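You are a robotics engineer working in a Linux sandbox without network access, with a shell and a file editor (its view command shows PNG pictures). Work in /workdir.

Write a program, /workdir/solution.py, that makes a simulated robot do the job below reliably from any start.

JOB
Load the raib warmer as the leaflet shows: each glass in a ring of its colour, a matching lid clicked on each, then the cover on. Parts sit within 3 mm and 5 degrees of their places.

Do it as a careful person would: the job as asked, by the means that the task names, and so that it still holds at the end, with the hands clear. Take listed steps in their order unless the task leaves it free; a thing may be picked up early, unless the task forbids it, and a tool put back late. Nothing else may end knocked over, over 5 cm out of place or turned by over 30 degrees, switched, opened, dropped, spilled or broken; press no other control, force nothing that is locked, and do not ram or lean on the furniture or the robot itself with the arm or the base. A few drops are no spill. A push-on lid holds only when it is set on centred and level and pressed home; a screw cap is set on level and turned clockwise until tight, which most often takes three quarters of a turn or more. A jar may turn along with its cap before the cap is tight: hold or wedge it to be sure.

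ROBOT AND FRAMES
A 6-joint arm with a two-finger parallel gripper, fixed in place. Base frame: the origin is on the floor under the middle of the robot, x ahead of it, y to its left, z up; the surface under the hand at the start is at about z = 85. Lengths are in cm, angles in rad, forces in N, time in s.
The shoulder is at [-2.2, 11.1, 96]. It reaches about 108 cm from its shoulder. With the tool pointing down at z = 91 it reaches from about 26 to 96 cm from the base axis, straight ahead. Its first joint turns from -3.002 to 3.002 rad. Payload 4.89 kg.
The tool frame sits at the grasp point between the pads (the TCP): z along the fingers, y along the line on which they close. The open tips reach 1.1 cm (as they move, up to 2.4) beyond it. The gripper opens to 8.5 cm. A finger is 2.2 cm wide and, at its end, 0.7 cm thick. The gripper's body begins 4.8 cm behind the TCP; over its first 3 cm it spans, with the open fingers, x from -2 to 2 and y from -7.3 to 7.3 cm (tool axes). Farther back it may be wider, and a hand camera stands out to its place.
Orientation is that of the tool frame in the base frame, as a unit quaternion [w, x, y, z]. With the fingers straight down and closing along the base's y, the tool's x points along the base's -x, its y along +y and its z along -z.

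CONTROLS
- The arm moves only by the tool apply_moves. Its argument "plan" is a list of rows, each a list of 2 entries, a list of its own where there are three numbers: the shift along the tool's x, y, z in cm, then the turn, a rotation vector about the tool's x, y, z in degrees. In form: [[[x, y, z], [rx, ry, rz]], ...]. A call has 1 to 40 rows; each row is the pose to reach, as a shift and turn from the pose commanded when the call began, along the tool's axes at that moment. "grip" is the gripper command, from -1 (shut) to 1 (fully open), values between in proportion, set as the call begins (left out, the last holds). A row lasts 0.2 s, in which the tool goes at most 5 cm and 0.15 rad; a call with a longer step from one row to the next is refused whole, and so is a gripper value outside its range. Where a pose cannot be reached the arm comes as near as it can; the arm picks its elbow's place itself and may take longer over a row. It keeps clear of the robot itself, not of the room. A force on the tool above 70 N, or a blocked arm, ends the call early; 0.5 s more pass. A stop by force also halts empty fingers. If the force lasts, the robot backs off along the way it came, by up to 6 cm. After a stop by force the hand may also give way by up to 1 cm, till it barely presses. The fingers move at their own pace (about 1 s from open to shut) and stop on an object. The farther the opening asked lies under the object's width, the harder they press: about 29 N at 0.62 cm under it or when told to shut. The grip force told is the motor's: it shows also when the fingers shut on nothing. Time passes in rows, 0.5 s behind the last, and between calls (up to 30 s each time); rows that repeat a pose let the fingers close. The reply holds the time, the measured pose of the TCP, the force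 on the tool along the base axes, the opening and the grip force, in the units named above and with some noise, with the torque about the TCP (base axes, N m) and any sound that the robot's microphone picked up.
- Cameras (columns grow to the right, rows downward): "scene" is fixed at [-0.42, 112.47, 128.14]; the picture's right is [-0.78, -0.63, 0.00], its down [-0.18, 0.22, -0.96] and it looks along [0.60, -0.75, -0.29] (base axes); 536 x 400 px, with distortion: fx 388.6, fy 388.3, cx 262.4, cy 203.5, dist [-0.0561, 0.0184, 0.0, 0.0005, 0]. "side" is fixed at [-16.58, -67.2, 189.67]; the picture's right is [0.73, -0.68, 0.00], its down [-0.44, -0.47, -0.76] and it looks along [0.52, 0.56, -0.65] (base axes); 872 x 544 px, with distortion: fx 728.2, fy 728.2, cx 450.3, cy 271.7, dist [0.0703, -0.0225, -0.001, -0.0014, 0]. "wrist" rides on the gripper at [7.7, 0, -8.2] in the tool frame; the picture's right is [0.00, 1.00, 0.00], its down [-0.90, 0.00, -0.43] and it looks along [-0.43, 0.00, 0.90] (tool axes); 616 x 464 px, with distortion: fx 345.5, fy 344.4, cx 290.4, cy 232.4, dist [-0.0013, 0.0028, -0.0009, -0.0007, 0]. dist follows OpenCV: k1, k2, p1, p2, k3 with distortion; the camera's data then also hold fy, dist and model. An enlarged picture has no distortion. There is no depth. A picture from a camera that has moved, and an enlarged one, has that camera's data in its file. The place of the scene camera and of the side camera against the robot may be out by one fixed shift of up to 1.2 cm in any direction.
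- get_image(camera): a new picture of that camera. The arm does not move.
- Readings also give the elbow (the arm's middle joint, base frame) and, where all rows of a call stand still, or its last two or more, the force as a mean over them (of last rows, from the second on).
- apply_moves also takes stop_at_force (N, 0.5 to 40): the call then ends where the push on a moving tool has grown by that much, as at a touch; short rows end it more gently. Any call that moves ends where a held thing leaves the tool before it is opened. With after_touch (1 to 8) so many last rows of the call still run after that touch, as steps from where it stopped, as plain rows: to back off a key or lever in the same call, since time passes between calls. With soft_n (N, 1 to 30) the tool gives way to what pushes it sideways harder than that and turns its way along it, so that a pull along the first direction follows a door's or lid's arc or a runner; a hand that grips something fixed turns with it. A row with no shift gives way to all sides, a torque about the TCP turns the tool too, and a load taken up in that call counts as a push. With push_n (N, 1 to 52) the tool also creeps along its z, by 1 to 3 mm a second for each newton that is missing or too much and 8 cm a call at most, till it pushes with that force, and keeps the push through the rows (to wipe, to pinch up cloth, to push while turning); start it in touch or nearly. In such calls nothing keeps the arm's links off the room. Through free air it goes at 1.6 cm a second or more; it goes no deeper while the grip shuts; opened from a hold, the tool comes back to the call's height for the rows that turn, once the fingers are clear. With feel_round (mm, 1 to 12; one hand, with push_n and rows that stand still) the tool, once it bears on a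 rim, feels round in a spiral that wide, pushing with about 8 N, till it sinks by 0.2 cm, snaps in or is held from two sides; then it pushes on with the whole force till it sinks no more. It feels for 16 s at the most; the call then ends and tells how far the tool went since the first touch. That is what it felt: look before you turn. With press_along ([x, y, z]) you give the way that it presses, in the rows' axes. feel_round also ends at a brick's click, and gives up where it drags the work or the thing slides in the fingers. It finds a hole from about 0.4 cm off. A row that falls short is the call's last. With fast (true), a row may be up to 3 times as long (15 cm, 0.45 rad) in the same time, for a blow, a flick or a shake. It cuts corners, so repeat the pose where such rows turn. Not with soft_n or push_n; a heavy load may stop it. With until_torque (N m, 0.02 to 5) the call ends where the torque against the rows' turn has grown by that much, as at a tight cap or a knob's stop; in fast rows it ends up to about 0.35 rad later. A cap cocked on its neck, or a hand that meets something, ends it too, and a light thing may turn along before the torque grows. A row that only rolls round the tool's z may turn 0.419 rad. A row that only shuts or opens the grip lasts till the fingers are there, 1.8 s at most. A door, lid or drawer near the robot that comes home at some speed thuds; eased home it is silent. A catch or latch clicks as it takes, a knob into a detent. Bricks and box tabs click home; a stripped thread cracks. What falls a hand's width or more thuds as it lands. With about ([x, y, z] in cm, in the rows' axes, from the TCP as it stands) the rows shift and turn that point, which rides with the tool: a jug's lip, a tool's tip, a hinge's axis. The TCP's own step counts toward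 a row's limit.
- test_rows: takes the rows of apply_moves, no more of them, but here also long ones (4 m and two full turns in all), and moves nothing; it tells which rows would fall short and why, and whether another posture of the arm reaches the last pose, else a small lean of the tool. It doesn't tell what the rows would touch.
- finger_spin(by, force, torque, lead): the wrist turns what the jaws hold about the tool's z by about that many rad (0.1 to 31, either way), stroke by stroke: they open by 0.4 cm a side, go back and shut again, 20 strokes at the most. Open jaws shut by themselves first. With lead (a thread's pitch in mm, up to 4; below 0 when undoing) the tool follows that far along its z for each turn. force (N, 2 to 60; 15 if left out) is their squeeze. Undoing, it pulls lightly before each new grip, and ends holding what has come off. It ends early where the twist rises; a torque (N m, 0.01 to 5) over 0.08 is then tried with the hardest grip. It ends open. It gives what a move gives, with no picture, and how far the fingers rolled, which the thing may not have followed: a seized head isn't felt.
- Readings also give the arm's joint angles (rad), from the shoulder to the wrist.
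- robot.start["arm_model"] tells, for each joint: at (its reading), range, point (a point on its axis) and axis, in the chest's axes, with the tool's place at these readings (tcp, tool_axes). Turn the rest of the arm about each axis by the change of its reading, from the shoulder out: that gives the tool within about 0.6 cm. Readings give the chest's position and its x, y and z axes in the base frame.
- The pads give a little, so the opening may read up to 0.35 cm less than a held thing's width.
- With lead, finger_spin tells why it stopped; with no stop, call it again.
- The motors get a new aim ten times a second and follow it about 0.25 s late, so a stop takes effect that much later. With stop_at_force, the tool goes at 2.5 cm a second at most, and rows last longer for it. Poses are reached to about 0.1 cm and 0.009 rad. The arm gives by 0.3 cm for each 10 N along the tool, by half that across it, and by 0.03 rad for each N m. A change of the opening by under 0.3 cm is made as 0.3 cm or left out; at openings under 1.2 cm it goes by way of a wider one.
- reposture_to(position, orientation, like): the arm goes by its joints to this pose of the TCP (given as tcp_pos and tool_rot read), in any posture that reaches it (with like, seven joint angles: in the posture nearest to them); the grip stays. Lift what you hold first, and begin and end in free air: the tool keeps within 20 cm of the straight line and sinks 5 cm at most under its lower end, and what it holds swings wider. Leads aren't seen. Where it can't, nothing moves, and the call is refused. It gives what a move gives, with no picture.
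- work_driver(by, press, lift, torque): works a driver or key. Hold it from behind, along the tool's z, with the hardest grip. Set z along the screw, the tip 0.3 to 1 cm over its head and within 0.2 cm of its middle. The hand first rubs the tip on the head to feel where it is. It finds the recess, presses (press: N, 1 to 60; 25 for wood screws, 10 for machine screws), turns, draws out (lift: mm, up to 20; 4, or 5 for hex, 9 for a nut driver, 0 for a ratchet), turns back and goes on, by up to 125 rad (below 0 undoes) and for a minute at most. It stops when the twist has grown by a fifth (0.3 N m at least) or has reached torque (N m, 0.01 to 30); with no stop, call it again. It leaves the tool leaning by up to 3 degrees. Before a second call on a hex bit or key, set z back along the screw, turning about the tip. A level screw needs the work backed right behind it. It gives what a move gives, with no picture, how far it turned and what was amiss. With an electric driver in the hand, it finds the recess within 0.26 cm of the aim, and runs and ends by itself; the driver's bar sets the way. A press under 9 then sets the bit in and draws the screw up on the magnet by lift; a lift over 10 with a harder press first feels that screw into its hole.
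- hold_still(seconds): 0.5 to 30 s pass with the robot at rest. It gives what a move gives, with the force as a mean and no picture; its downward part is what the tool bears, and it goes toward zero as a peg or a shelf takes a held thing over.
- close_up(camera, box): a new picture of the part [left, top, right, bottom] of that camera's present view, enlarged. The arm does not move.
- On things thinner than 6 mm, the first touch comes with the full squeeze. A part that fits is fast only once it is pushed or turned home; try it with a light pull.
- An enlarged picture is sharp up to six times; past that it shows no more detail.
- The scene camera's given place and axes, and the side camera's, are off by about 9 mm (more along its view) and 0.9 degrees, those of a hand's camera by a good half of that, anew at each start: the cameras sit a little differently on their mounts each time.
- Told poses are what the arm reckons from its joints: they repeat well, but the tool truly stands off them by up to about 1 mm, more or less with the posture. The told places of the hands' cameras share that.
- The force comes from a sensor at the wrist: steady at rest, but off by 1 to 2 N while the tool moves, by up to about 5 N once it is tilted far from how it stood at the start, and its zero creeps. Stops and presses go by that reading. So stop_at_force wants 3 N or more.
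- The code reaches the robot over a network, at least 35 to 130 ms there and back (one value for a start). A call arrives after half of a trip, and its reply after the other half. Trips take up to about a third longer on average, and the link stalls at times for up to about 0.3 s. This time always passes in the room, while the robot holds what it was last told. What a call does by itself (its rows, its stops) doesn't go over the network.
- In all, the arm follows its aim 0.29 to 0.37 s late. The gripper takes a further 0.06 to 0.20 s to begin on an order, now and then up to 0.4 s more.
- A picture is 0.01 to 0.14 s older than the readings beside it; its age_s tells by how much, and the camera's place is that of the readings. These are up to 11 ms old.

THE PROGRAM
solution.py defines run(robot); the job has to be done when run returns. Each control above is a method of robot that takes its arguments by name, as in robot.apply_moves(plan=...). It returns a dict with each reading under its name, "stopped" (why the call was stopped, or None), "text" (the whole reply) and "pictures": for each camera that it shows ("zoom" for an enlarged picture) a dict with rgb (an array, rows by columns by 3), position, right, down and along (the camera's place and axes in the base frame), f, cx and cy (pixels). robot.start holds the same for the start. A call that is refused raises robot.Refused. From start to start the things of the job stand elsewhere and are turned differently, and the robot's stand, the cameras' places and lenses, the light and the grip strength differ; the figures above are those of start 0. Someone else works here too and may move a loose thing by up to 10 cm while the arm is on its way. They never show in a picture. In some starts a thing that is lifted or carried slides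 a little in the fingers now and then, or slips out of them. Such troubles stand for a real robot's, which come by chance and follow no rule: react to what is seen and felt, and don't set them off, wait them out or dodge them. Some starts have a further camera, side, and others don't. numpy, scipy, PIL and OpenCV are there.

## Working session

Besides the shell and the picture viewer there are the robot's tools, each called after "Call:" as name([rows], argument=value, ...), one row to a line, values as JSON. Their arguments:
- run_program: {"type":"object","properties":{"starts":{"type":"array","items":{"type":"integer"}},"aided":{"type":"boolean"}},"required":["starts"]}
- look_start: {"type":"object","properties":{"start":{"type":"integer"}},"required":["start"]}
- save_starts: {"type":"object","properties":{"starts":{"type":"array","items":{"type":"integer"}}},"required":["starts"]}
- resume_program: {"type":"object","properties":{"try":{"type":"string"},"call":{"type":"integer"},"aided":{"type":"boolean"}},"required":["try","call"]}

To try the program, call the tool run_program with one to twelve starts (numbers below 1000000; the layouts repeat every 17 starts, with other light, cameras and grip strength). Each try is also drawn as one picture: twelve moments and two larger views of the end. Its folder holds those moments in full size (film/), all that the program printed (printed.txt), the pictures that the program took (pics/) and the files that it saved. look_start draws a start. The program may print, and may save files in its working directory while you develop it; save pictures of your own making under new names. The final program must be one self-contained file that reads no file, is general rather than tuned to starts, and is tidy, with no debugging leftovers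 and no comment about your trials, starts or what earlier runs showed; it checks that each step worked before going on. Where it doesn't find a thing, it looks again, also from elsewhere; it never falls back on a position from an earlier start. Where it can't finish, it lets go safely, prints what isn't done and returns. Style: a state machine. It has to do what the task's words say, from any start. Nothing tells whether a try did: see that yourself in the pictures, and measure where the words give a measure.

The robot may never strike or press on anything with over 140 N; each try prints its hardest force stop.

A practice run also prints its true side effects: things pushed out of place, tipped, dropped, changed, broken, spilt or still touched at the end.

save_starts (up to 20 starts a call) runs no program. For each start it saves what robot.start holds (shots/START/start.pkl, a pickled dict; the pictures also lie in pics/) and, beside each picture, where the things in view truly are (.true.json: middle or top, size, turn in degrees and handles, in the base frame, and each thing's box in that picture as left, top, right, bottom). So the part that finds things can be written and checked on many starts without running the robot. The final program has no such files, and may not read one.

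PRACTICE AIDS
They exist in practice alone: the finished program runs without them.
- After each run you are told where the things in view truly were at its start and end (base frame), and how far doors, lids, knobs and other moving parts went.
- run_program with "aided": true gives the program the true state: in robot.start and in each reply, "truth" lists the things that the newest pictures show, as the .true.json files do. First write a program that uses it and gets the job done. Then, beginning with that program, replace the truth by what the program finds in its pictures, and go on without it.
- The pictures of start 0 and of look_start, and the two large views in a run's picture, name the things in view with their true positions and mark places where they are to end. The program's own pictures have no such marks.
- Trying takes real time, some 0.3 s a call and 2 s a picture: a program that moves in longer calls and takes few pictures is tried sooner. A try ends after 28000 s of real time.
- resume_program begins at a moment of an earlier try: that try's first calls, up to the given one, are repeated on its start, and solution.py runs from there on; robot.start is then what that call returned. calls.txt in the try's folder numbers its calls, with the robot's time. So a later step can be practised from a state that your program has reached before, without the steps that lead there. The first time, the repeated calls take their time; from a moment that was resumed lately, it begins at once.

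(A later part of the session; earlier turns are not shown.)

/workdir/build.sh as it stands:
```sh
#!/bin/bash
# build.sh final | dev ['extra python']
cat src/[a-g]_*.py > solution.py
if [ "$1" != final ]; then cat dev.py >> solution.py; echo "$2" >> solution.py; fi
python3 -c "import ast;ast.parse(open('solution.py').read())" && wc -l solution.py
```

Call:
resume_program(try="031_start253", call=322, aided=true)

```text
start 253: the program ran to its end; ended at 902 s after 178 calls; force stops 0; side effects: none; picture: runs/036_start253/film.png
truly, at the start (base frame, cm): raib warmer middle [69.2, 1.5, 88.5], turned -90.0 degrees; white raib glass middle [78.3, -43.8, 89.3], turned -109.0 degrees; pink raib glass middle [72.2, -18.1, 89.3], turned 163.0 degrees; green raib glass middle [80.1, -25.6, 89.3], turned 81.0 degrees; pink raib glass middle [62.2, -35.6, 89.3], turned -169.0 degrees; green raib glass middle [69.2, -32.0, 89.3], turned -90.0 degrees; pink raib glass middle [80.4, -33.2, 89.3], turned -123.0 degrees; green raib glass middle [63.6, -42.5, 89.3], turned 3.0 degrees; warmer cover middle [69.2, 27.0, 91.2], turned -90.0 degrees; white lid middle [66.6, 54.9, 85.6], turned 86.0 degrees; pink lid middle [76.3, 46.0, 86.8], turned -164.0 degrees; green lid middle [64.0, 42.7, 86.8], turned -67.0 degrees; pink lid middle [60.3, -26.7, 86.8], turned 132.0 degrees; green lid middle [61.0, -16.0, 86.8], turned -90.0 degrees; pink lid middle [71.0, -42.1, 86.8], turned -91.0 degrees; green lid middle [49.6, -27.0, 85.6], turned -96.0 degrees
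truly, at the end (base frame, cm): raib warmer middle [69.2, 1.5, 88.5], turned -90.0 degrees; white raib glass middle [69.1, 1.6, 92.5], turned -108.0 degrees; pink raib glass middle [69.1, -5.4, 92.5], turned 124.0 degrees; green raib glass middle [69.1, 8.4, 92.5], turned -10.0 degrees; pink raib glass middle [75.1, 5.0, 92.5], turned -139.0 degrees; green raib glass middle [63.2, -2.0, 92.5], turned -91.0 degrees; pink raib glass middle [63.1, 4.9, 92.5], turned -124.0 degrees; green raib glass middle [75.1, -1.9, 92.5], turned 64.0 degrees; warmer cover middle [69.1, 1.5, 94.4], turned -89.0 degrees; white lid middle [69.1, 1.6, 95.5], turned 84.0 degrees; pink lid middle [63.1, 4.9, 95.5], turned 180.0 degrees; green lid middle [69.1, 8.4, 95.5], turned 63.0 degrees; pink lid middle [69.1, -5.4, 95.5], turned 147.0 degrees; green lid middle [75.1, -1.9, 95.5], turned -88.0 degrees; pink lid middle [75.1, 5.0, 95.5], turned -31.0 degrees; green lid middle [63.2, -2.0, 95.5], turned -157.0 degrees
END done 15 calls 500 clock 901.9 troubles 0
```

```bash
cd /workdir && grep -v '^shift_cover\|gap 4.7' $(ls -d runs/* | tail -1)/dev.txt | cut -c1-220; ./build.sh dev "RESUME=('029_start224',357,'set_in'); FIRST=[0.,-0.55,0]; _offs=[[0.25,0.1,0],[0.6,0,0],[0,-0.3,0],[0.1,0.8,0],[-0.7,-0.7,0],[-0.25,0.1,0]]
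$(cat force_cover.txt)"
```

```text
   ~ 325 [68.86  1.3  99.8 ] F [-0.7, 0.4, -1.3] gap 3.36 ['stopped in row 12:']
set_in [323] 0.0s 
   warmer True s0.83 moved [0.01 0.02 0.  ] err [-0.13 -0.14  0.07] tilt 0/0
check_cover [328] 0.6s withdraw s0.80 off [-0.11 -0.08 -0.1 ] err [-0.04 -0.13  0.01] tilt 0/0 true off [array([-0.2, -0.1,  5.9])]
--- forced
   ~ 340 [69.28  1.46 99.84] F [-0.1, 0.4, -1.9] gap 3.36 ['stopped in row 9: ']
   warmer True s0.84 moved [0.01 0.01 0.  ] err [-0.12 -0.13  0.07] tilt 0/0
check_cover [343] 0.7s withdraw s0.83 off [ 0.12  0.16 -0.05] err [-0.1  -0.08  0.07] tilt 0/0 true off [array([0.1, 0.1, 5.9])]
--- forced
   ~ 355 [ 68.28   1.43 100.51] F [0.5, 0.4, -2.3] gap 3.36 ['stopped in row 6: ']
   warmer True s0.81 moved [0.01 0.01 0.  ] err [-0.11 -0.13  0.07] tilt 0/0
check_cover [358] 0.6s shift_cover s0.67 off [-0.5   0.05  0.27] err [ 0.19 -0.08 -0.12] tilt 0/3 true off [array([-0.8,  0. ,  6.4])]
   ~ 370 [ 69.13   1.38 100.08] F [0.7, 0.3, -2.2] gap 3.36 ['stopped in row 8: ']
   warmer True s0.84 moved [ 0.   -0.01  0.  ] err [-0.11 -0.14  0.07] tilt 0/0
check_cover [373] 0.6s withdraw s0.68 off [-0.24 -0.01  0.09] err [-0.15 -0.15  0.2 ] tilt 0/0 true off [array([-0.2,  0. ,  5.9])]
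--- forced
   ~ 385 [69.14  1.11 99.99] F [0.2, 0.4, -2.2] gap 3.36 ['stopped in row 9: ']
   warmer True s0.81 moved [-0.  0.  0.] err [-0.11 -0.13  0.07] tilt 0/0
check_cover [388] 0.6s shift_cover s0.79 off [ 0.03 -0.32 -0.04] err [-0.08 -0.15  0.07] tilt 0/0 true off [array([ 0. , -0.3,  5.9])]
   ~ 400 [69.09  1.43 99.84] F [0.5, 0.4, -2.3] gap 3.36 ['stopped in row 10:']
   warmer True s0.84 moved [ 0.01 -0.01  0.  ] err [-0.1  -0.14  0.07] tilt 0/0
check_cover [403] 0.6s withdraw s0.81 off [-0.05  0.05 -0.1 ] err [-0.05 -0.09  0.02] tilt 0/0 true off [array([-0.1,  0. ,  5.9])]
--- forced
   ~ 415 [ 69.26   0.79 100.44] F [0.3, 0.9, -0.9] gap 3.36 ['stopped in row 6: ']
   warmer True s0.79 moved [ 0.01 -0.02  0.  ] err [-0.1  -0.15  0.07] tilt 0/0
check_cover [418] 0.6s shift_cover s0.66 off [ 0.09 -0.31  0.16] err [-0.11  0.13 -0.22] tilt 0/3 true off [array([ 0.1, -0.6,  6.4])]
   ~ 430 [69.13  1.29 99.68] F [0.3, 0.3, -2.4] gap 3.36 ['stopped in row 12:']
   warmer True s0.84 moved [-0.01  0.01  0.  ] err [-0.11 -0.14  0.07] tilt 0/0
check_cover [433] 0.7s withdraw s0.74 off [-0.07 -0.19  0.  ] err [-0.08 -0.14  0.12] tilt 0/0 true off [array([-0.1, -0.2,  5.9])]
--- forced
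   ~ 445 [ 69.77   2.03 100.65] F [0.1, 0.2, -2.0] gap 3.36 ['stopped in row 6: ']
   warmer True s0.81 moved [0.01 0.02 0.  ] err [-0.1  -0.12  0.07] tilt 0/0
check_cover [448] 0.5s shift_cover s0.67 off [0.4  0.41 0.22] err [-0.2  -0.21 -0.16] tilt 1/2 true off [array([0.5, 0.5, 6.4])]
   ~ 460 [ 69.03   1.25 100.  ] F [0.3, 0.2, -2.2] gap 3.36 ['stopped in row 10:']
   warmer True s0.84 moved [ 0.   -0.01  0.  ] err [-0.09 -0.13  0.07] tilt 0/0
check_cover [463] 0.5s withdraw s0.75 off [-0.01 -0.04 -0.05] err [-0.11  0.03  0.07] tilt 1/0 true off [array([ 0. , -0.2,  5.9])]
--- forced
   ~ 475 [68.78  1.57 99.81] F [0.8, 0.3, -2.5] gap 3.36 ['stopped in row 10:']
   warmer True s0.84 moved [-0.01 -0.01  0.  ] err [-0.1  -0.14  0.07] tilt 0/0
check_cover [478] 0.5s shift_cover s0.81 off [-0.29  0.14 -0.03] err [-0.09 -0.2   0.09] tilt 0/0 true off [array([-0.3,  0.2,  5.9])]
   ~ 490 [69.11  1.35 99.87] F [0.1, 0.3, -2.1] gap 3.36 ['stopped in row 10:']
   warmer True s0.85 moved [0.   0.01 0.  ] err [-0.1  -0.13  0.07] tilt 0/0
check_cover [493] 0.5s withdraw s0.78 off [-0.04 -0.02 -0.11] err [-0.04 -0.15  0.  ] tilt 0/0 true off [array([-0.1,  0. ,  5.9])]
withdraw [499] 0.0s 
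END done 15 calls 500 clock 901.9
1891 solution.py
```

Call:
resume_program(try="029_start224", call=357, aided=true)

```text
start 224: the program ran to its end; ended at 1072 s after 240 calls; force stops 0; side effects: none; picture: runs/037_start224/film.png
truly, at the start (base frame, cm): raib warmer middle [79.2, 16.5, 88.5], turned -90.0 degrees; white raib glass middle [79.2, -1.0, 89.3], turned -90.0 degrees; pink raib glass middle [87.4, -1.0, 89.3], turned -90.0 degrees; green raib glass middle [87.4, -9.0, 89.3], turned -90.0 degrees; pink raib glass middle [79.8, -8.1, 89.3], turned 92.0 degrees; green raib glass middle [79.2, -15.0, 89.3], turned 176.0 degrees; pink raib glass middle [87.4, -17.0, 89.3], turned -90.0 degrees; green raib glass middle [86.6, -23.7, 89.3], turned 4.0 degrees; warmer cover middle [79.2, 42.0, 91.2], turned -90.0 degrees; white lid middle [76.5, 57.8, 86.8], turned -5.0 degrees; pink lid middle [87.4, 58.5, 86.8], turned -90.0 degrees; green lid middle [76.0, 68.4, 85.6], turned 5.0 degrees; pink lid middle [71.0, -9.0, 86.8], turned -90.0 degrees; green lid middle [71.0, -1.0, 86.8], turned -90.0 degrees; pink lid middle [73.6, -21.8, 86.8], turned 12.0 degrees; green lid middle [63.9, -17.7, 85.6], turned 58.0 degrees
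truly, at the end (base frame, cm): raib warmer middle [79.3, 16.5, 88.5], turned -90.0 degrees; white raib glass middle [79.3, 16.6, 92.5], turned -91.0 degrees; pink raib glass middle [79.3, 9.5, 92.5], turned -51.0 degrees; green raib glass middle [73.3, 13.0, 92.5], turned -61.0 degrees; pink raib glass middle [73.3, 19.9, 92.5], turned 91.0 degrees; green raib glass middle [79.3, 23.4, 92.5], turned -156.0 degrees; pink raib glass middle [85.3, 19.9, 92.5], turned -90.0 degrees; green raib glass middle [85.4, 13.0, 92.5], turned 34.0 degrees; warmer cover middle [79.4, 16.5, 94.4], turned -91.0 degrees; white lid middle [79.3, 16.6, 95.5], turned -3.0 degrees; pink lid middle [73.3, 19.9, 95.5], turned -99.0 degrees; green lid middle [73.3, 13.0, 95.5], turned -28.0 degrees; pink lid middle [79.3, 9.5, 95.5], turned -75.0 degrees; green lid middle [79.3, 23.4, 95.5], turned -109.0 degrees; pink lid middle [85.3, 19.9, 95.5], turned -18.0 degrees; green lid middle [85.4, 13.0, 95.5], turned 58.0 degrees
END done 15 calls 597 clock 1072.3 troubles 0
```

```bash
cd /workdir && grep -v '^shift_cover\|gap 4.7' $(ls -d runs/* | tail -1)/dev.txt | cut -c1-220
```

```text
   ~ 360 [ 79.31  15.96 100.5 ] F [-0.6, 0.0, -1.2] gap 3.35 ['stopped in row 8: ']
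   ~ 361 [ 79.28  16.06 100.28] F [-3.0, 3.2, 0.6] gap 3.35 ['stopped in row 8: ']
   ~ 362 [79.37 16.22 99.77] F [0.0, -0.7, -0.8] gap 3.35 ['the tool went since the first touch: [0.13, 0.17, -0.52]', 'stopped in row 2: it sank and bears again, or is held from t']
set_in [358] 0.0s 
   warmer True s0.86 moved [0.02 0.01 0.  ] err [0.12 0.02 0.04] tilt 0/0
check_cover [365] 0.4s shift_cover s0.78 off [ 0.05 -0.27  0.06] err [0.07 0.05 0.15] tilt 0/0 true off [array([ 0.1, -0.3,  5.9])]
   ~ 377 [79.29 16.58 99.9 ] F [-0.7, -0.4, -1.2] gap 3.35 ['stopped in row 11:']
   warmer True s0.86 moved [0.   0.01 0.  ] err [0.13 0.03 0.04] tilt 0/0
check_cover [380] 0.3s withdraw s0.82 off [ 0.05  0.03 -0.06] err [0.08 0.06 0.03] tilt 0/0 true off [array([0.1, 0. , 5.9])]
--- forced
   ~ 392 [79.54 16.71 99.77] F [-0.1, -0.6, -1.5] gap 3.35 ['stopped in row 11:']
   warmer True s0.86 moved [0.01 0.01 0.  ] err [0.13 0.04 0.04] tilt 0/0
check_cover [395] 0.3s shift_cover s0.77 off [0.2  0.16 0.05] err [0.04 0.09 0.13] tilt 0/0 true off [array([0.3, 0.1, 5.9])]
   ~ 407 [79.32 16.53 99.85] F [-1.0, -0.2, -1.3] gap 3.35 ['stopped in row 11:']
   warmer True s0.86 moved [-0.01 -0.02  0.  ] err [0.13 0.02 0.04] tilt 0/0
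check_cover [410] 0.3s withdraw s0.78 off [ 0.05 -0.03 -0.09] err [ 0.08  0.09 -0.01] tilt 0/0 true off [array([ 0.1, -0.1,  5.9])]
--- forced
   ~ 422 [ 79.8   16.49 100.43] F [-2.2, -0.4, -0.9] gap 3.35 ['stopped in row 6: ']
   warmer True s0.83 moved [0.01 0.01 0.  ] err [0.13 0.02 0.04] tilt 0/0
check_cover [425] 0.5s shift_cover s0.71 off [0.37 0.07 0.06] err [ 0.    0.1  -0.26] tilt 1/2 true off [array([0.5, 0. , 6.3])]
   ~ 437 [79.26 16.49 99.83] F [-0.9, -0.6, -0.7] gap 3.31 ['stopped in row 11:']
   warmer True s0.86 moved [ 0. -0.  0.] err [0.14 0.02 0.04] tilt 0/0
check_cover [440] 0.3s withdraw s0.84 off [ 0.11 -0.01 -0.06] err [0.04 0.11 0.02] tilt 0/0 true off [array([ 0.2, -0.1,  5.9])]
--- forced
   ~ 452 [79.33 16.27 99.85] F [-0.5, -0.2, -1.1] gap 3.35 ['stopped in row 11:']
   warmer True s0.85 moved [-0.  0.  0.] err [0.13 0.02 0.04] tilt 0/0
check_cover [455] 0.3s shift_cover s0.80 off [-0.03 -0.3   0.03] err [0.1  0.02 0.12] tilt 0/0 true off [array([ 0. , -0.3,  5.9])]
   ~ 467 [79.35 16.57 99.87] F [-0.3, -0.3, -1.1] gap 3.35 ['stopped in row 11:']
   warmer True s0.86 moved [0.   0.01 0.  ] err [0.13 0.03 0.04] tilt 0/0
check_cover [470] 0.3s withdraw s0.80 off [ 0.1   0.03 -0.05] err [0.04 0.06 0.04] tilt 0/0 true off [array([0.2, 0. , 5.9])]
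--- forced
   ~ 482 [ 79.43  17.36 100.55] F [-0.7, -0.5, -1.0] gap 3.35 ['stopped in row 6: ']
   warmer True s0.83 moved [-0.01  0.    0.  ] err [0.13 0.03 0.04] tilt 0/0
check_cover [485] 0.5s shift_cover s0.74 off [0.03 0.43 0.22] err [ 0.06 -0.24 -0.19] tilt 0/3 true off [array([0.1, 0.7, 6.4])]
   ~ 497 [79.3  16.59 99.6 ] F [-0.3, -0.2, -0.6] gap 3.31 ['stopped in row 12:']
   warmer True s0.86 moved [ 0. -0.  0.] err [0.13 0.03 0.04] tilt 0/0
check_cover [500] 0.3s shift_cover s0.84 off [ 0.05  0.28 -0.1 ] err [ 0.08  0.21 -0.02] tilt 1/0 true off [array([0.1, 0.1, 5.9])]
   ~ 512 [79.3  16.42 99.78] F [-1.0, -0.6, -1.4] gap 3.35 ['stopped in row 11:']
   warmer True s0.86 moved [ 0.01 -0.    0.  ] err [0.14 0.03 0.04] tilt 0/0
check_cover [515] 0.4s withdraw s0.74 off [-0.19 -0.21 -0.04] err [-0.05  0.02  0.05] tilt 1/0 true off [array([ 0. , -0.2,  5.9])]
--- forced
   ~ 527 [ 78.79  16.05 100.64] F [0.0, 0.9, -1.1] gap 3.35 ['stopped in row 5: ']
   warmer True s0.82 moved [ 0. -0.  0.] err [0.14 0.03 0.04] tilt 0/0
check_cover [530] 0.6s shift_cover s0.69 off [-0.31 -0.27  0.08] err [ 0.03  0.15 -0.23] tilt 2/2 true off [array([-0.2, -0.4,  6.3])]
   ~ 542 [79.76 16.63 99.53] F [-1.5, -0.9, -1.6] gap 3.35 ['stopped in row 12:']
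   warmer True s0.86 moved [ 0. -0.  0.] err [0.04 0.02 0.04] tilt 0/0
check_cover [545] 0.4s shift_cover s0.76 off [0.26 0.06 0.  ] err [-0.    0.08  0.09] tilt 1/0 true off [array([0.3, 0. , 5.9])]
   ~ 557 [79.26 16.5  99.85] F [-0.9, -0.2, -1.9] gap 3.31 ['stopped in row 11:']
   warmer True s0.86 moved [ 0.   -0.01  0.  ] err [0.14 0.02 0.04] tilt 0/0
check_cover [560] 0.3s withdraw s0.83 off [ 0.01  0.03 -0.13] err [ 0.06  0.15 -0.04] tilt 1/0 true off [array([ 0.1, -0.1,  5.9])]
--- forced
   ~ 572 [79.05 16.44 99.71] F [-0.4, -0.2, -1.5] gap 3.35 ['stopped in row 11:']
   warmer True s0.86 moved [-0.01  0.    0.  ] err [0.03 0.02 0.04] tilt 0/0
check_cover [575] 0.3s shift_cover s0.76 off [-0.31 -0.15 -0.  ] err [ 0.02 -0.03  0.09] tilt 0/0 true off [array([-0.3, -0.1,  5.9])]
   ~ 587 [79.37 16.51 99.84] F [-1.3, -0.8, -1.0] gap 3.31 ['stopped in row 10:']
   warmer True s0.86 moved [ 0. -0.  0.] err [0.04 0.02 0.04] tilt 0/0
check_cover [590] 0.3s withdraw s0.78 off [ 0.11  0.04 -0.05] err [0.05 0.06 0.04] tilt 0/0 true off [array([0.1, 0. , 5.9])]
withdraw [596] 0.0s 
END done 15 calls 597 clock 1072.3
```

```bash
cd /workdir && ls && cat build.sh && wc -l src/*.py && awk 'length>120' src/*.py
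```

```text
aims.pkl
ba0.py
base.py
build.sh
cal.pkl
cal2.pkl
col0.pkl
col1.pkl
cov.pkl
dev.py
ds.py
e1.py
e2.py
e3.py
e4.py
e5.py
e6.py
e7.py
ed.py
endchk.py
force_cover.txt
ly.py
mont.py
o1.txt
o2.txt
oj.py
old
p.out
paint0.pkl
paint1.pkl
pics
rows_glass.pkl
rows_lid.pkl
rp.py
runs
shots
show.sh
solution.py
src
src_bak1
src_bak2
src_bak3
src_bak4
src_bak5
src_bak6
src_bak7
src_bak8
start0
summ.py
summ2.py
sv.py
t1.py
t10.py
t11.py
t12.py
t13.py
t14.py
t15.py
t16.py
t17.py
t18.py
t19.py
t2.py
t20.py
t21.py
t22.py
t23.py
t24.py
t25.py
t26.py
t27.py
t28.py
t29.py
t3.py
t30.py
t31.py
t32.py
t33.py
t34.py
t35.py
t36.py
t37.py
t38.py
t39.py
t4.py
t40.py
t41.py
t42.py
t43.py
t44.py
t45.py
t46.py
t47.py
t48.py
t49.py
t5.py
t50.py
t51.py
t52.py
t53.py
t54.py
t55.py
t56.py
t57.py
t58.py
t59.py
t6.py
t60.py
t61.py
t62.py
t63.py
t64.py
t65.py
t66.py
t67.py
t68.py
t69.py
t7.py
t70.py
t71.py
t72.py
t73.py
t74.py
t75.py
t76.py
t77.py
t8.py
t9.py
un.py
vis0.py
x004.npy
x10.npy
x70.npy
#!/bin/bash
# build.sh final | dev ['extra python']
cat src/[a-g]_*.py > solution.py
if [ "$1" != final ]; then cat dev.py >> solution.py; echo "$2" >> solution.py; fi
python3 -c "import ast;ast.parse(open('solution.py').read())" && wc -l solution.py
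  143 src/a_geometry.py
   33 src/b_hand.py
  329 src/c_vision.py
  345 src/d_find.py
  138 src/e_arm.py
  118 src/f_plan.py
  672 src/g_job.py
 1778 total
```

```bash
cd /workdir && cat src/g_job.py
```

```text
# ---------------------------------------------------------------- the job

# The leaflet's order: white, pink, green, first the glasses and then the lids.
STEPS = [(kind, ring) for kind in ('glass', 'lid') for ring in (6, 1, 3, 5, 0, 2, 4)] + [('cover', 6)]
MOST_TROUBLES, MOST_MOVES = 8, 8


def step_name(step):
    kind, ring = step
    return name_of(kind, ring_colour(ring))


class Job:
    """The state machine. Each state is a method that returns the next one, or raises Trouble.

    At first:        find_warmer, calibrate, survey
    For each part:   choose, (study), approach, grip, aim, set_in
    Then for a glass: check; for a lid: press_held, (press_top), check; for the cover: check_cover, (shift_cover)
    To take it anew: park, when it is held unsuitably; relocate, when it is not where it was seen
    After a trouble: recover, then follow_warmer or relocate; give_up after too many at one step
    At last:         withdraw
    """

    def __init__(self, robot):
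        self.robot, self.arm = robot, Arm(robot)
        self.mount = np.zeros(6)          # the camera's shift and turn from its told place
        self.warmer = self.ground = None
        self.loose = []                   # the parts that wait to be loaded
        self.done = []                    # the steps that are done and checked
        self.thing = None                 # the part being worked on
        self.hold = None                  # its pose in the tool frame, while it is held
        self.taken_at = None              # the tool's pose when it was taken
        self.goal = None                  # where its foot is to go
        self.mishaps = []                 # the tool's poses at the troubles of this step
        self.doubted = []                 # parts of this step that were not where they had been seen
        self.surveys = self.moves = 0

    def run(self):
        state = self.find_warmer
        while state:
            try:
                state = state()
            except (Trouble, self.robot.Refused) as trouble:
                print(f'{step_name(self.step)}: {trouble}')
                self.mishaps.append(self.arm.pose)
                state = self.recover if len(self.mishaps) < MOST_TROUBLES else self.give_up
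        for step in self.to_do:
            print(f'Not done: the {step_name(step)} is not in its place.')

    # What is known

    @property
    def to_do(self):
        return [step for step in STEPS if step not in self.done]

    @property
    def step(self):
        return (self.to_do + STEPS[-1:])[0]

    @property
    def cover_may_be_on(self):
        return self.step[0] == 'cover' and not self.hold

    @property
    def safe_level(self):
        """The height over which the hand and what it holds meet none of the parts."""
        counter = self.ground.counter if self.ground else ROUGH_COUNTER
        return counter + BOARD_THICKNESS + SIZE['cover'][1] + HEADROOM + WARMER_FLOOR * self.cover_may_be_on

    def seated(self, step):
        """The part of a step as it is to sit."""
        kind, ring = step
        foot = self.warmer.pose.apply(ring_centre(ring) + UP * LID_SEAT * (kind == 'lid'))
        return Thing(kind, Pose(foot, np.eye(3)), '' if kind == 'cover' else ring_colour(ring))

    def held(self):
        """The held part, where it is now."""
        return replace(self.thing, pose=self.arm.pose @ self.hold)

    def set_hold(self, thing):
        """Notes how the part sits between the pads. They keep a glass's or a lid's axis along them."""
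        axis = unit(thing.pose.axis @ self.arm.pose.axes * [1, thing.kind == 'cover', 1])
        self.hold = Pose(self.arm.pose.local(thing.middle) - axis * SIZE[thing.kind][1] / 2, frame_along(axis))

    def holding(self):
        return self.hold is not None and abs(self.arm.gap - GRIP_WIDTH[self.thing.kind]) < 0.5

    @property
    def loaded(self):
        """The warmer and the parts in it."""
        return [self.warmer, *map(self.seated, self.done)]

    def planner(self, things=None):
        return Planner(self.arm, self.ground, things or self.loaded + self.loose, GRIP_WIDTH[self.thing.kind] + 1.2)

    def effort(self, tool):
        """A cost for leaning the tool, for turning it from how it stands, and for doing again what went wrong."""
        again = sum(np.linalg.norm(tool.axes - other.axes) < 0.7 and flat_distance(tool.position, other.position) < 6
                    for other in self.mishaps)
        return angle_between(tool.axis, -UP) + 0.1 * np.linalg.norm(tool.axes - self.arm.pose.axes) + 0.6 * again

    def count_move(self, complaint):
        """Counts one more attempt to take the part of this step; too many are a trouble."""
        self.moves += 1
        if self.moves > MOST_MOVES:
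            raise Trouble(complaint)

    # Moving and looking

    def shape(self):
        """Points of the hand and of what it holds, in the tool frame."""
        points = [box_points(box, 4.0) for box in hand_boxes(self.arm.gap)]
        if self.hold:
            rim = rim_points(replace(self.thing, pose=self.hold))
            points += [rim, rim - SLIDE[self.thing.kind] * self.hold.axis]
        return np.vstack(points)

    def behind(self, tool):
        """How far the hand would reach into the room behind the board."""
        return max(self.ground.behind(tool.apply(self.shape())), 0.0) if self.ground else 0.0

    def raised(self, tool):
        """The tool pose at the height at which it passes over everything."""
        return tool.shifted(UP * (self.safe_level - tool.apply(self.shape())[:, 2].min()))

    def lift_to_pass(self, points, margin):
        """How far points have to rise to pass over the things within the margin, and over all unknown ground."""
        floor = np.where(self.ground.surveyed(points), self.ground.counter + BOARD_THICKNESS + 2.5, self.safe_level)
        for thing in self.loaded + self.loose:
            rim = rim_points(thing)
            radius = max(flat_distance(point, thing.middle) for point in rim)
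            near = np.hypot(*(points - thing.middle)[:, :2].T) < radius + margin
            floor[near] = np.maximum(floor[near], rim[:, 2].max() + HEADROOM)
        return (floor - points[:, 2]).max()

    def over_things(self, poses):
        """The poses at heights that pass over things. A part is carried low if the places of all others are known."""
        if not self.hold or len(self.loose) + 1 < len(self.to_do):
            heights = [max(self.raised(pose).position[2], pose.position[2]) for pose in poses]
        else:
            lifts = [max(self.lift_to_pass(pose.apply(self.shape()), 4.0),
                         self.lift_to_pass(self.arm.links(pose) - UP * LINK_RADIUS, 4.0 + LINK_RADIUS))
                     for pose in poses]
            heights = maximum_filter1d([pose.position[2] + lift for pose, lift in zip(poses, lifts)], 3)
        return [self.arm.within_reach(Pose(at_height(pose.position, z), pose.axes)) for pose, z in zip(poses, heights)]

    def travel(self, goal):
        """Goes up, across and down to the goal. It keeps out of the room behind the board while it can."""
        arm, goal = self.arm, self.arm.within_reach(goal)
        way = self.over_things(list(arm.way_to(goal)))
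        if max(map(self.behind, way)) < 1 or (flat_distance(goal.position, arm.pose.position) < 3
                                              and np.linalg.norm(goal.axes - arm.pose.axes) < 0.5):
            return arm.move(*way, goal)
        across = [pose.shifted(-self.behind(pose) * self.ground.board.axes[:, 1]) for pose in way]
        way = self.over_things([way[0], *across, way[-1]])
        arm.move(*way[:-1])
        arm.move(way[-1], goal, warily=self.behind(goal) > 1)

    def look(self):
        picture = self.arm.picture()
        return View(picture, self.mount, self.arm.pose, self.arm.gap)

    def look_at(self, target, distance, roll=0.0, lean=0.0, slant=0.23):
        """A view of the target, whose line of sight makes the slant with the tool.

        The roll and the lean are counted from the way away from the robot. The tool leans
        farther if its reach or the things behind the board ask for it.
        """
        outward = bearing(target - self.arm.shoulder)
        for more in np.arange(0, 0.9, 0.1):
            axes = turn(-(lean + more) * heading(outward + np.pi / 2)) @ turn(UP * (outward + roll)) @ DOWN
            sight = axes @ [-np.sin(slant), 0.0, np.cos(slant)]
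            tool = Pose(target - axes @ CAMERA - distance * sight, axes)
            tool = tool.shifted(sight / sight[2] * max(self.raised(tool).position[2] - tool.position[2], 0))
            if self.arm.posture(tool)[1] < SHORTEST_REACH or (self.arm.reaches(tool) and not self.behind(tool)):
                break
        self.travel(tool)
        return self.look()

    def track_warmer(self, views):
        """Brings the warmer's place up to date. False if it is not about where it was."""
        if self.step[0] == 'cover':
            marks = replace(self.warmer, kind='loaded')
        else:
            marks, views = self.warmer, [view.without(map(self.seated, self.done)) for view in views]
        marks = best_fit(marks, views, freedoms(SIDEWAYS * 0.5, [UP * 0.03]), freedoms(SIDEWAYS * 0.5))
        if marks.support > 0.45:
            self.warmer = replace(marks, kind='warmer')
        return marks.support > 0.45

    def measure_hold(self, view):
        """Corrects where the camera sees the part in the fingers, between which it may slide and tip."""
        x, y, z = self.arm.pose.axes.T
        slides = np.outer(np.arange(0.5, 1.6 + SLIDE[self.thing.kind], 0.5), UP)
        if self.thing.kind == 'cover':
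            tips, tries = [y * 0.08, x * 0.03], freedoms([x * 0.4, y * 0.3, *slides], [y * 0.04, x * 0.04])
        else:
            tips, tries = [y * 0.08], freedoms([x * 0.4, *slides], [y * 0.2])
        thing = best_fit(self.held(), [view], freedoms([x * 0.15, y * 0.17, z * 0.25], tips), tries, enough=0.93)
        if thing.support > SEEN:
            self.set_hold(thing)
        if thing.kind != 'cover':
            view.hide(rim_points(self.held()))

    def placings(self, pose):
        """The tool poses that put the held part at this pose, turned any way about the upright through its middle."""
        middle = replace(self.thing, pose=pose).middle
        for spin in np.radians(np.arange(0, 360, 5)):
            tool = Pose(middle, turn(UP * spin)) @ pose.shifted(-middle) @ self.hold.inverse()
            yield tool, self.effort(tool)

    def levelled(self, foot):
        """The tool pose, turned as little as may be, that has the held part upright with its foot there."""
        axis = self.held().pose.axis
        axes = turn(unit(np.cross(axis, UP)) * angle_between(axis, UP)) @ self.arm.pose.axes
        return Pose(foot - axes @ self.hold.position, axes)

    def let_go(self):
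        """Opens just enough, rises clear, and only then opens wide."""
        self.arm.set_gap(GRIP_WIDTH[self.thing.kind] + 1.1)
        self.hold = None
        self.arm.move(self.arm.within_reach(self.raised(self.arm.pose)))
        self.arm.set_gap(FULL_GAP)

    # The states, each with what it alone needs

    def find_warmer(self):
        """Looks over the counter, place after place, until the rings show."""
        for reach, angle in product((66, 50), np.radians([15, 45, 75, -15, -45, -75])):
            place = at_height(self.arm.shoulder + reach * heading(angle), ROUGH_COUNTER)
            self.warmer = spot_warmer(self.look_at(place, 44), ROUGH_COUNTER)
            if self.warmer:
                return self.calibrate
        raise Trouble('the warmer was not found')

    def follow_warmer(self):
        """Looks whether the warmer is where it was, and else for it round that place."""
        def shows():
            return self.track_warmer([self.look_at(self.warmer.top, 30, roll) for roll in (-1.0, 1.0)])

        before = self.warmer
        if not shows():
            turned = [replace(before, pose=before.pose @ Pose(np.zeros(3), turn(UP * yaw)))
                      for yaw in np.radians(np.arange(-28, 29, 4))]
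            self.warmer = scan(self.look_at(before.top, 44), turned, 12)[0]
            if not shows():
                self.warmer = before
        return self.aim if self.hold else self.survey

    def calibrate(self):
        """Finds the camera's mount and the warmer's exact place from views all round it."""
        top, aside = self.warmer.top, 17 * heading(bearing(self.warmer.top - self.arm.shoulder) + np.pi / 2)
        views = [self.look_at(*how) for how in ((top - aside, 42), (top, 26, -1.5, 0.3), (top, 25, -0.6, -0.15),
                                                (top, 32, 0.0, 0.35), (top, 25, 0.6, -0.15), (top, 26, 1.5, 0.3),
                                                (top + aside, 42))]
        sightings = {view: spot_warmer(view, ROUGH_COUNTER) for view in views}
        spotted = {view: view.project(ring_tops(warmer.pose)) for view, warmer in sightings.items() if warmer}
        if len(spotted) < 4:
            raise Trouble('the warmer does not show from enough sides')
        fits = [calibrate(views, spotted, self.warmer.pose, ahead) for ahead in (0.0, 1.5, 3.0)]
        mount, self.warmer = max(fits, key=lambda pair: pair[1].support)
        if self.warmer.support < LIKELY:
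            raise Trouble('the views of the warmer do not agree')
        self.mount = mount
        self.ground = Ground(self.warmer, counter_colour(views))
        for view in views:
            view.set_mount(mount)
            self.ground.add(view)
        self.ground.fit_board()
        return self.survey

    def survey(self):
        """Looks along the board, each time from other places, and lists what is still to be loaded."""
        ground, views = self.ground, []
        half = max(ground.board_half[0], 45) + 6
        sides = ((-18, 2), (10, -8), (-30, -2), (16, -14))[self.surveys % 4]
        roll = (0.0, 0.5, -0.5)[self.surveys % 3]
        self.surveys += 1
        middle = ground.board.position if self.surveys > 1 else at_height(self.warmer.pose.position, ground.counter)
        middle = middle - ground.board.local(middle)[1] * ground.board.axes[:, 1]
        for index, along in enumerate(np.linspace(-half, half, 12)):
            target = middle + ground.board.axes @ [along, sides[index % 2], 0]
            square = bearing(ground.board.axes[:, 1]) - bearing(target - self.arm.shoulder)
            views.append(self.look_at(target, 40, square + roll))
            ground.add(views[-1])
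        ground.fit_board()
        missing = self.take_stock(views, lambda place: ground.off_board(place) < 28)
        return self.survey if missing and self.surveys == 1 else self.choose

    def seen_again(self, thing):
        """Whether the part is just a loaded part or a ring, taken for a part at another height."""
        rings = [Thing('lid', Pose(self.warmer.pose.apply(ring_centre(ring)), np.eye(3)), ring_colour(ring))
< truncated lines 295-366 >
                self.thing = max(self.loose, key=lambda thing: self.planner([thing]).shortfall(tool))
        on_edge = self.thing.kind == 'lid' and self.ground.near_edge(self.thing.middle, SIZE['lid'][0])
        return self.study if self.thing.tilt > 0 or on_edge else self.approach

    def study(self):
        """Looks from near by at a part that may be tilted, turned over or on its side."""
        views = [self.look_at(self.thing.middle, 22, roll, slant=0.58) for roll in (-2.3, -1.0, 1.5)]
        seen = refine_all_ways(self.thing, views, self.ground)
        if not seen.support > SEEN:
            return self.relocate
        self.thing.pose, self.thing.studied = seen.pose, True
        return self.approach

    def still_there(self, view):
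        """Corrects the part's place by a view. False if the part does not show there, or shows another colour."""
        thing = self.thing
        seen = best_fit(thing, [view], freedoms([*SIDEWAYS * 0.5, UP * 0.02]), freedoms(SIDEWAYS * 0.3))
        if seen.support < SEEN:
            return False
        thing.pose, thing.views = seen.pose, thing.views and thing.views + [view]
        return not thing.views or paint_of(thing, thing.views, self.ground.white)[0] == thing.colour

    def approach(self):
        """Brings the hand over the part, and makes sure of its place, its colour and which side is up."""
        thing = self.thing
        self.travel(self.choose_grasp().shifted(UP * HOVER))
        view = self.look()
        if not self.still_there(view):
            return self.relocate
        if not thing.studied and thing.tilt == 0 and right_way_round(thing, [view]) is not thing:
            thing.pose = thing.turned_over().pose
            return self.study
        return self.grip

    def best_grasp(self, things):
        """The grasp that has room among the things and leaves the least to do, and its shortfall."""
        (straight, *limits), axis = PITCHES[self.thing.kind], self.thing.pose.axis

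        def cost(tool):
            pitch = angle_between(tool.axis, -axis)
            if pitch > np.pi / 2 and axis @ tool.axes[:, 0] < 0:
                pitch += 0.5  # turning the part upright would bring the camera under the hand
            regrasps = (pitch > straight) + (2.5 + 0.4 * self.moves) * sum(pitch > limit for limit in limits)
            return self.effort(tool) + 1.5 * min(pitch, straight) + regrasps

        return self.planner(things).best((tool, cost(tool)) for tool in grasps(self.thing))

    def choose_grasp(self):
        tool, shortfall = self.best_grasp(self.loaded + self.loose)
        if shortfall > MOST_SHORTFALL:
            raise Trouble('the hand has no room to take it')
        return tool

    def grip(self):
        """Lowers the open fingers round the part, looks once more, shuts them and lifts."""
        arm, thing, tool = self.arm, self.thing, self.choose_grasp()
        if np.linalg.norm(tool.axes - arm.pose.axes) > 0.3:
            self.travel(tool.shifted(UP * HOVER))
        arm.set_gap(GRIP_WIDTH[thing.kind] + 1.3)
        arm.move(arm.within_reach(tool.shifted(UP * (HOVER - 1))))
        if arm.feel_down(tool, 4, 0.6):
            arm.rise(0.25)
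        aimed_at = thing.middle
        if (arm.pose.position[2] > tool.position[2] + 0.7 or not self.still_there(self.look())
                or flat_distance(thing.middle, aimed_at) > 0.5):
            arm.move(arm.within_reach(self.raised(arm.pose)))
            return self.relocate
        arm.set_gap(0)
        self.set_hold(thing)
        self.hold.position[1] = 0.0  # the pads centre the part
        if not self.holding():
            raise Trouble(f'the fingers closed to {arm.gap} cm')
        self.loose.remove(thing)
        self.taken_at = arm.pose
        arm.rise(4)
        return self.aim

    def aim(self):
        """Carries the part to beside its place, and measures both in one picture."""
        kind, ring = self.step
        tool, shortfall = self.planner().best(self.placings(self.seated(self.step).pose))
        if (self.thing.name != step_name(self.step) or shortfall > 0.6
                or angle_between(self.hold.axis, -UP) > PITCHES[kind][0] + 0.05):
            return self.park
        self.travel(self.raised(tool).shifted(-4 * (kind != 'cover') * unit(at_height(tool.axes[:, 0], 0))))
        if not self.holding():
            raise Trouble('it has left the fingers')
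        view = self.look()
        self.measure_hold(view)
        if kind == 'lid':
            glass = best_fit(self.seated(('glass', ring)), [view], freedoms([*SIDEWAYS * 0.3, UP * 0.03]),
                             freedoms(SIDEWAYS * 0.25))
            if not glass.support > SEEN:
                raise Trouble('its glass is not where it was')
            self.goal = at_height(glass.top, self.seated(self.step).pose.position[2])
        elif self.track_warmer([view]):
            self.goal = self.seated(self.step).pose.position
        else:
            raise Trouble('the warmer is not where it was')
        return self.set_in

    def set_in(self):
        """Lowers the part until it bears, and checks by the depth that it went in."""
        arm, kind = self.arm, self.step[0]
        tool = self.levelled(self.goal)
        arm.move(self.raised(tool))
        deep, depth = tool.shifted(-UP * 0.7), {'glass': 1.3, 'lid': 0.7, 'cover': 0.7}[kind]

        def too_high(share):
            return self.holding() and self.held().pose.position[2] > self.goal[2] + share * depth

        arm.clicked = False
        if not arm.feel_down(deep, 6, depth + 1.0):
            raise Trouble('it met nothing where it should bear')
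        if kind == 'cover' and too_high(0.5):
            arm.feel_down(deep, 12, 1.5)  # hanging askew, it touches with one edge first
        if too_high(0.5):
            arm.feel_round(9)
        if not self.holding():
            raise Trouble('it has left the fingers')
        if too_high(0.6):
            raise Trouble('it bears on the rim')
        if kind == 'lid':
            return self.press_held
        self.let_go()
        return self.check_cover if kind == 'cover' else self.check

    def press_held(self):
        """Presses the lid home while the fingers hold it level."""
        arm = self.arm
        if not arm.clicked and angle_between(arm.pose.axis, -UP) < 0.2:
            arm.feel_down(arm.pose.shifted(-UP * 1.5), 22, 1.5)
            arm.move(self.levelled(self.goal + UP * 0.1))
        self.let_go()
        return self.check if arm.clicked else self.press_top

    def press_top(self):
        """Presses the lid home with the shut fingertips."""
        arm, lid = self.arm, self.inspect()
        arm.set_gap(0)
        top = at_height(lid.top, self.seated(self.step).top[2])
        leans = np.outer([0.0, -0.15, -0.3], heading(bearing(top - arm.shoulder) + np.pi / 2))
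        turns = [turn(lean) @ turn(UP * spin) @ DOWN for lean in leans for spin in np.radians(np.arange(0, 360, 10))]
        poses = [Pose(top - tip_reach(0) * axes[:, 2], axes) for axes in turns]
        tool = min(poses, key=lambda pose: (not arm.reaches(pose), self.effort(pose)))
        self.travel(tool.shifted(UP * 1.2))
        arm.feel_down(tool.shifted(-UP * 2.0), 32, 2.4)
        arm.move(self.raised(tool))
        arm.set_gap(FULL_GAP)
        if not arm.clicked:
            raise Trouble('it did not click')
        return self.check

    def seat_views(self):
        """Views of the step's place, one after another from three sides, first from the one that the hand is on."""
        top = self.seated(self.step).top
        outward = bearing(top - self.arm.shoulder)
        roll = np.clip((bearing(-self.arm.pose.axes[:, 0]) - outward + np.pi) % (2 * np.pi) - np.pi, -2.4, 2.4)
        for side in (0.0, 1.2, 2.4):
            yield self.look_at(top, 20, roll - np.copysign(side, roll))

    def inspect(self):
        """The step's glass or lid, as seen in its place."""
        seat = self.seated(self.step)
        ways = freedoms([*SIDEWAYS * 0.5, UP * 0.3], SIDEWAYS * (0.1 if seat.kind == 'lid' else 0.02))
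        for view in self.seat_views():
            seen = best_fit(seat, [view], ways, freedoms(SIDEWAYS * 0.3))
            off = seen.top - seat.top
            if seen.support > SEEN and np.hypot(off[0], off[1]) < 0.45 and abs(off[2]) < 0.5 and seen.tilt < 0.12:
                return seen
        raise Trouble('it does not sit in its place')

    def check(self):
        """Counts the step as done once its part is seen to sit right."""
        self.inspect()
        self.done.append(self.step)
        self.mishaps, self.doubted, self.moves, self.arm.clicked = [], [], 0, False
        return self.choose

    def check_cover(self):
        """Measures the cover against the warmer in the same pictures, and counts it as done if it sits right."""
        views = list(self.seat_views())
        self.track_warmer(views)
        seat = self.seated(self.step)
        views = [view.without(self.seated(('lid', ring)) for ring in range(6)) for view in views]
        ways = freedoms([*SIDEWAYS * 0.5, UP * 0.3], SIDEWAYS * 0.02)
        cover = best_fit(scan(views[0], [seat], 2.0)[0], views, ways, freedoms(SIDEWAYS * 0.3, SIDEWAYS * 0.04))
        if not judge(cover, views, self.ground).support > SEEN:
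            return self.survey
        self.thing, self.goal = cover, seat.pose.position
        if np.linalg.norm(cover.middle - seat.middle) > 0.2 + 0.03 * self.moves:
            return self.shift_cover
        self.done.append(self.step)
        return self.withdraw

    def shift_cover(self):
        """Takes the cover by its knob again, lifts it a little and sets it down in the middle."""
        self.count_move('it does not stay in the middle')
        arm, tool = self.arm, self.best_grasp(self.loaded + [self.thing])[0]
        self.travel(tool.shifted(UP * HOVER))
        arm.set_gap(GRIP_WIDTH['cover'] + 1.3)
        arm.feel_down(tool, 4, 1.5)
        arm.set_gap(0)
        arm.rise(1.0)
        arm.feel_down(tool.shifted(self.goal - self.thing.pose.position - UP * 0.7), 6, 1.7)
        self.let_go()
        return self.check_cover

    def free_spots(self):
        """Bare places on the counter in front of the board, the best first.

        A part of this step is best set down near where it was, and one that was in the way far from there.
        Near the board, toward its ends and near the robot, the hand has less room to take it again.
        """
        ground, radius, spots = self.ground, SIZE[self.thing.kind][0], []
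        farther = -0.05 if self.thing.name == step_name(self.step) else 0.15
        for along, ahead in product(np.arange(-45, 46, 7.5), (14, 9)):
            spot = ground.board.apply(np.array([along, -ground.board_half[1] - ahead, 0]))
            room = min(flat_distance(spot, thing.middle) - SIZE[thing.kind][0] for thing in [self.warmer, *self.loose])
            way, reach = flat_distance(spot, self.taken_at.position), flat_distance(spot, self.arm.shoulder)
            cramped = 0.4 * max(abs(along) - ground.board_half[0] + 25, 0) + 0.8 * (14 - ahead) + max(42 - reach, 0)
            if ground.bare(spot, radius + 3) and room > radius + 1.5 and 37 < reach < 80:
                spots.append((min(room - radius, 12) + farther * way - 2 * (way < 5) - cramped, spot))
        return [spot for _, spot in sorted(spots, key=lambda pair: -pair[0])]

    def parking(self):
        """The tool pose that puts the held part on a free spot, as upright as may be.

        A part on its side is laid across the arm's line, where the hand can lean toward its top.
        """
        planner, kind, spots = self.planner(), self.thing.kind, self.free_spots()
        for tilt in PARKINGS[kind]:
            for spot in spots:
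                outward = heading(bearing(spot - self.arm.shoulder))
                poses = [resting(kind, spot, np.radians(side)) for side in {tilt, -tilt}]
                options = [(tool, cost + 2 * abs((tool @ self.hold).axis @ outward))
                           for pose in poses for tool, cost in self.placings(pose) if tool.axis[2] < 0]
                tool, shortfall = planner.best(options)
                if shortfall < 0.3:
                    return tool
        return self.taken_at

    def set_down(self):
        """Sets the held part down on a free spot, or where it was taken, and lets go."""
        self.travel(self.parking().shifted(UP * 4))
        self.measure_hold(self.look())
        tool = self.parking()
        self.travel(tool.shifted(UP * 4))
        if not (self.arm.feel_down(tool.shifted(-UP), 4, 1.8) and self.holding()):
            raise Trouble('it was not set down')
        self.thing = replace(self.held(), views=[], support=1.0, studied=False)
        self.let_go()

    def park(self):
        """Sets the part down, to take it anew in a better way or at its turn."""
        self.count_move('it cannot be taken so that it fits its place')
        self.set_down()
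        thing = self.thing
        if thing.tilt < 0.2:
            thing.pose = standing(thing, self.ground).pose
        elif thing.kind == 'lid' and abs(thing.tilt - np.pi / 2) > 0.3:
            return self.relocate
        self.loose.append(thing)
        return self.survey if self.mishaps else self.choose

    def recover(self):
        """Gets clear, and looks anew. A lid that has clicked is left on its glass."""
        arm = self.arm
        dropped = self.hold and not self.holding()
        if dropped:
            self.thing = self.held()
        if dropped or arm.clicked:
            self.hold = None
        if not self.hold:
            arm.set_gap(max(arm.gap, 6.0))
        if self.raised(arm.pose).position[2] > arm.pose.position[2]:
            arm.follow([arm.within_reach(self.raised(arm.pose))])
        if self.hold:
            return self.follow_warmer if len(self.mishaps) % 2 else self.park
        arm.set_gap(FULL_GAP)
        if arm.clicked:
            return self.check
        if self.cover_may_be_on and flat_distance(self.thing.middle, self.warmer.middle) < SIZE['warmer'][0]:
            return self.check_cover
        if dropped:
            return self.relocate
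        return self.follow_warmer if self.ground else self.find_warmer

    def give_up(self):
        """Puts down what the hand holds, on a free spot or else right where it is, and gets clear."""
        with suppress(Trouble, self.robot.Refused):
            if self.holding():
                self.set_down()
        with suppress(Trouble, self.robot.Refused):
            if self.holding():
                self.arm.feel_down(self.arm.pose.shifted(UP * (self.ground.counter - 1 - self.held().lowest)), 4, 2.0)
                self.let_go()
            self.withdraw()

    def withdraw(self):
        """Takes the hand clear."""
        self.arm.move(self.arm.within_reach(self.raised(self.arm.pose).shifted(UP * 10)))


def run(robot):
    Job(robot).run()
```

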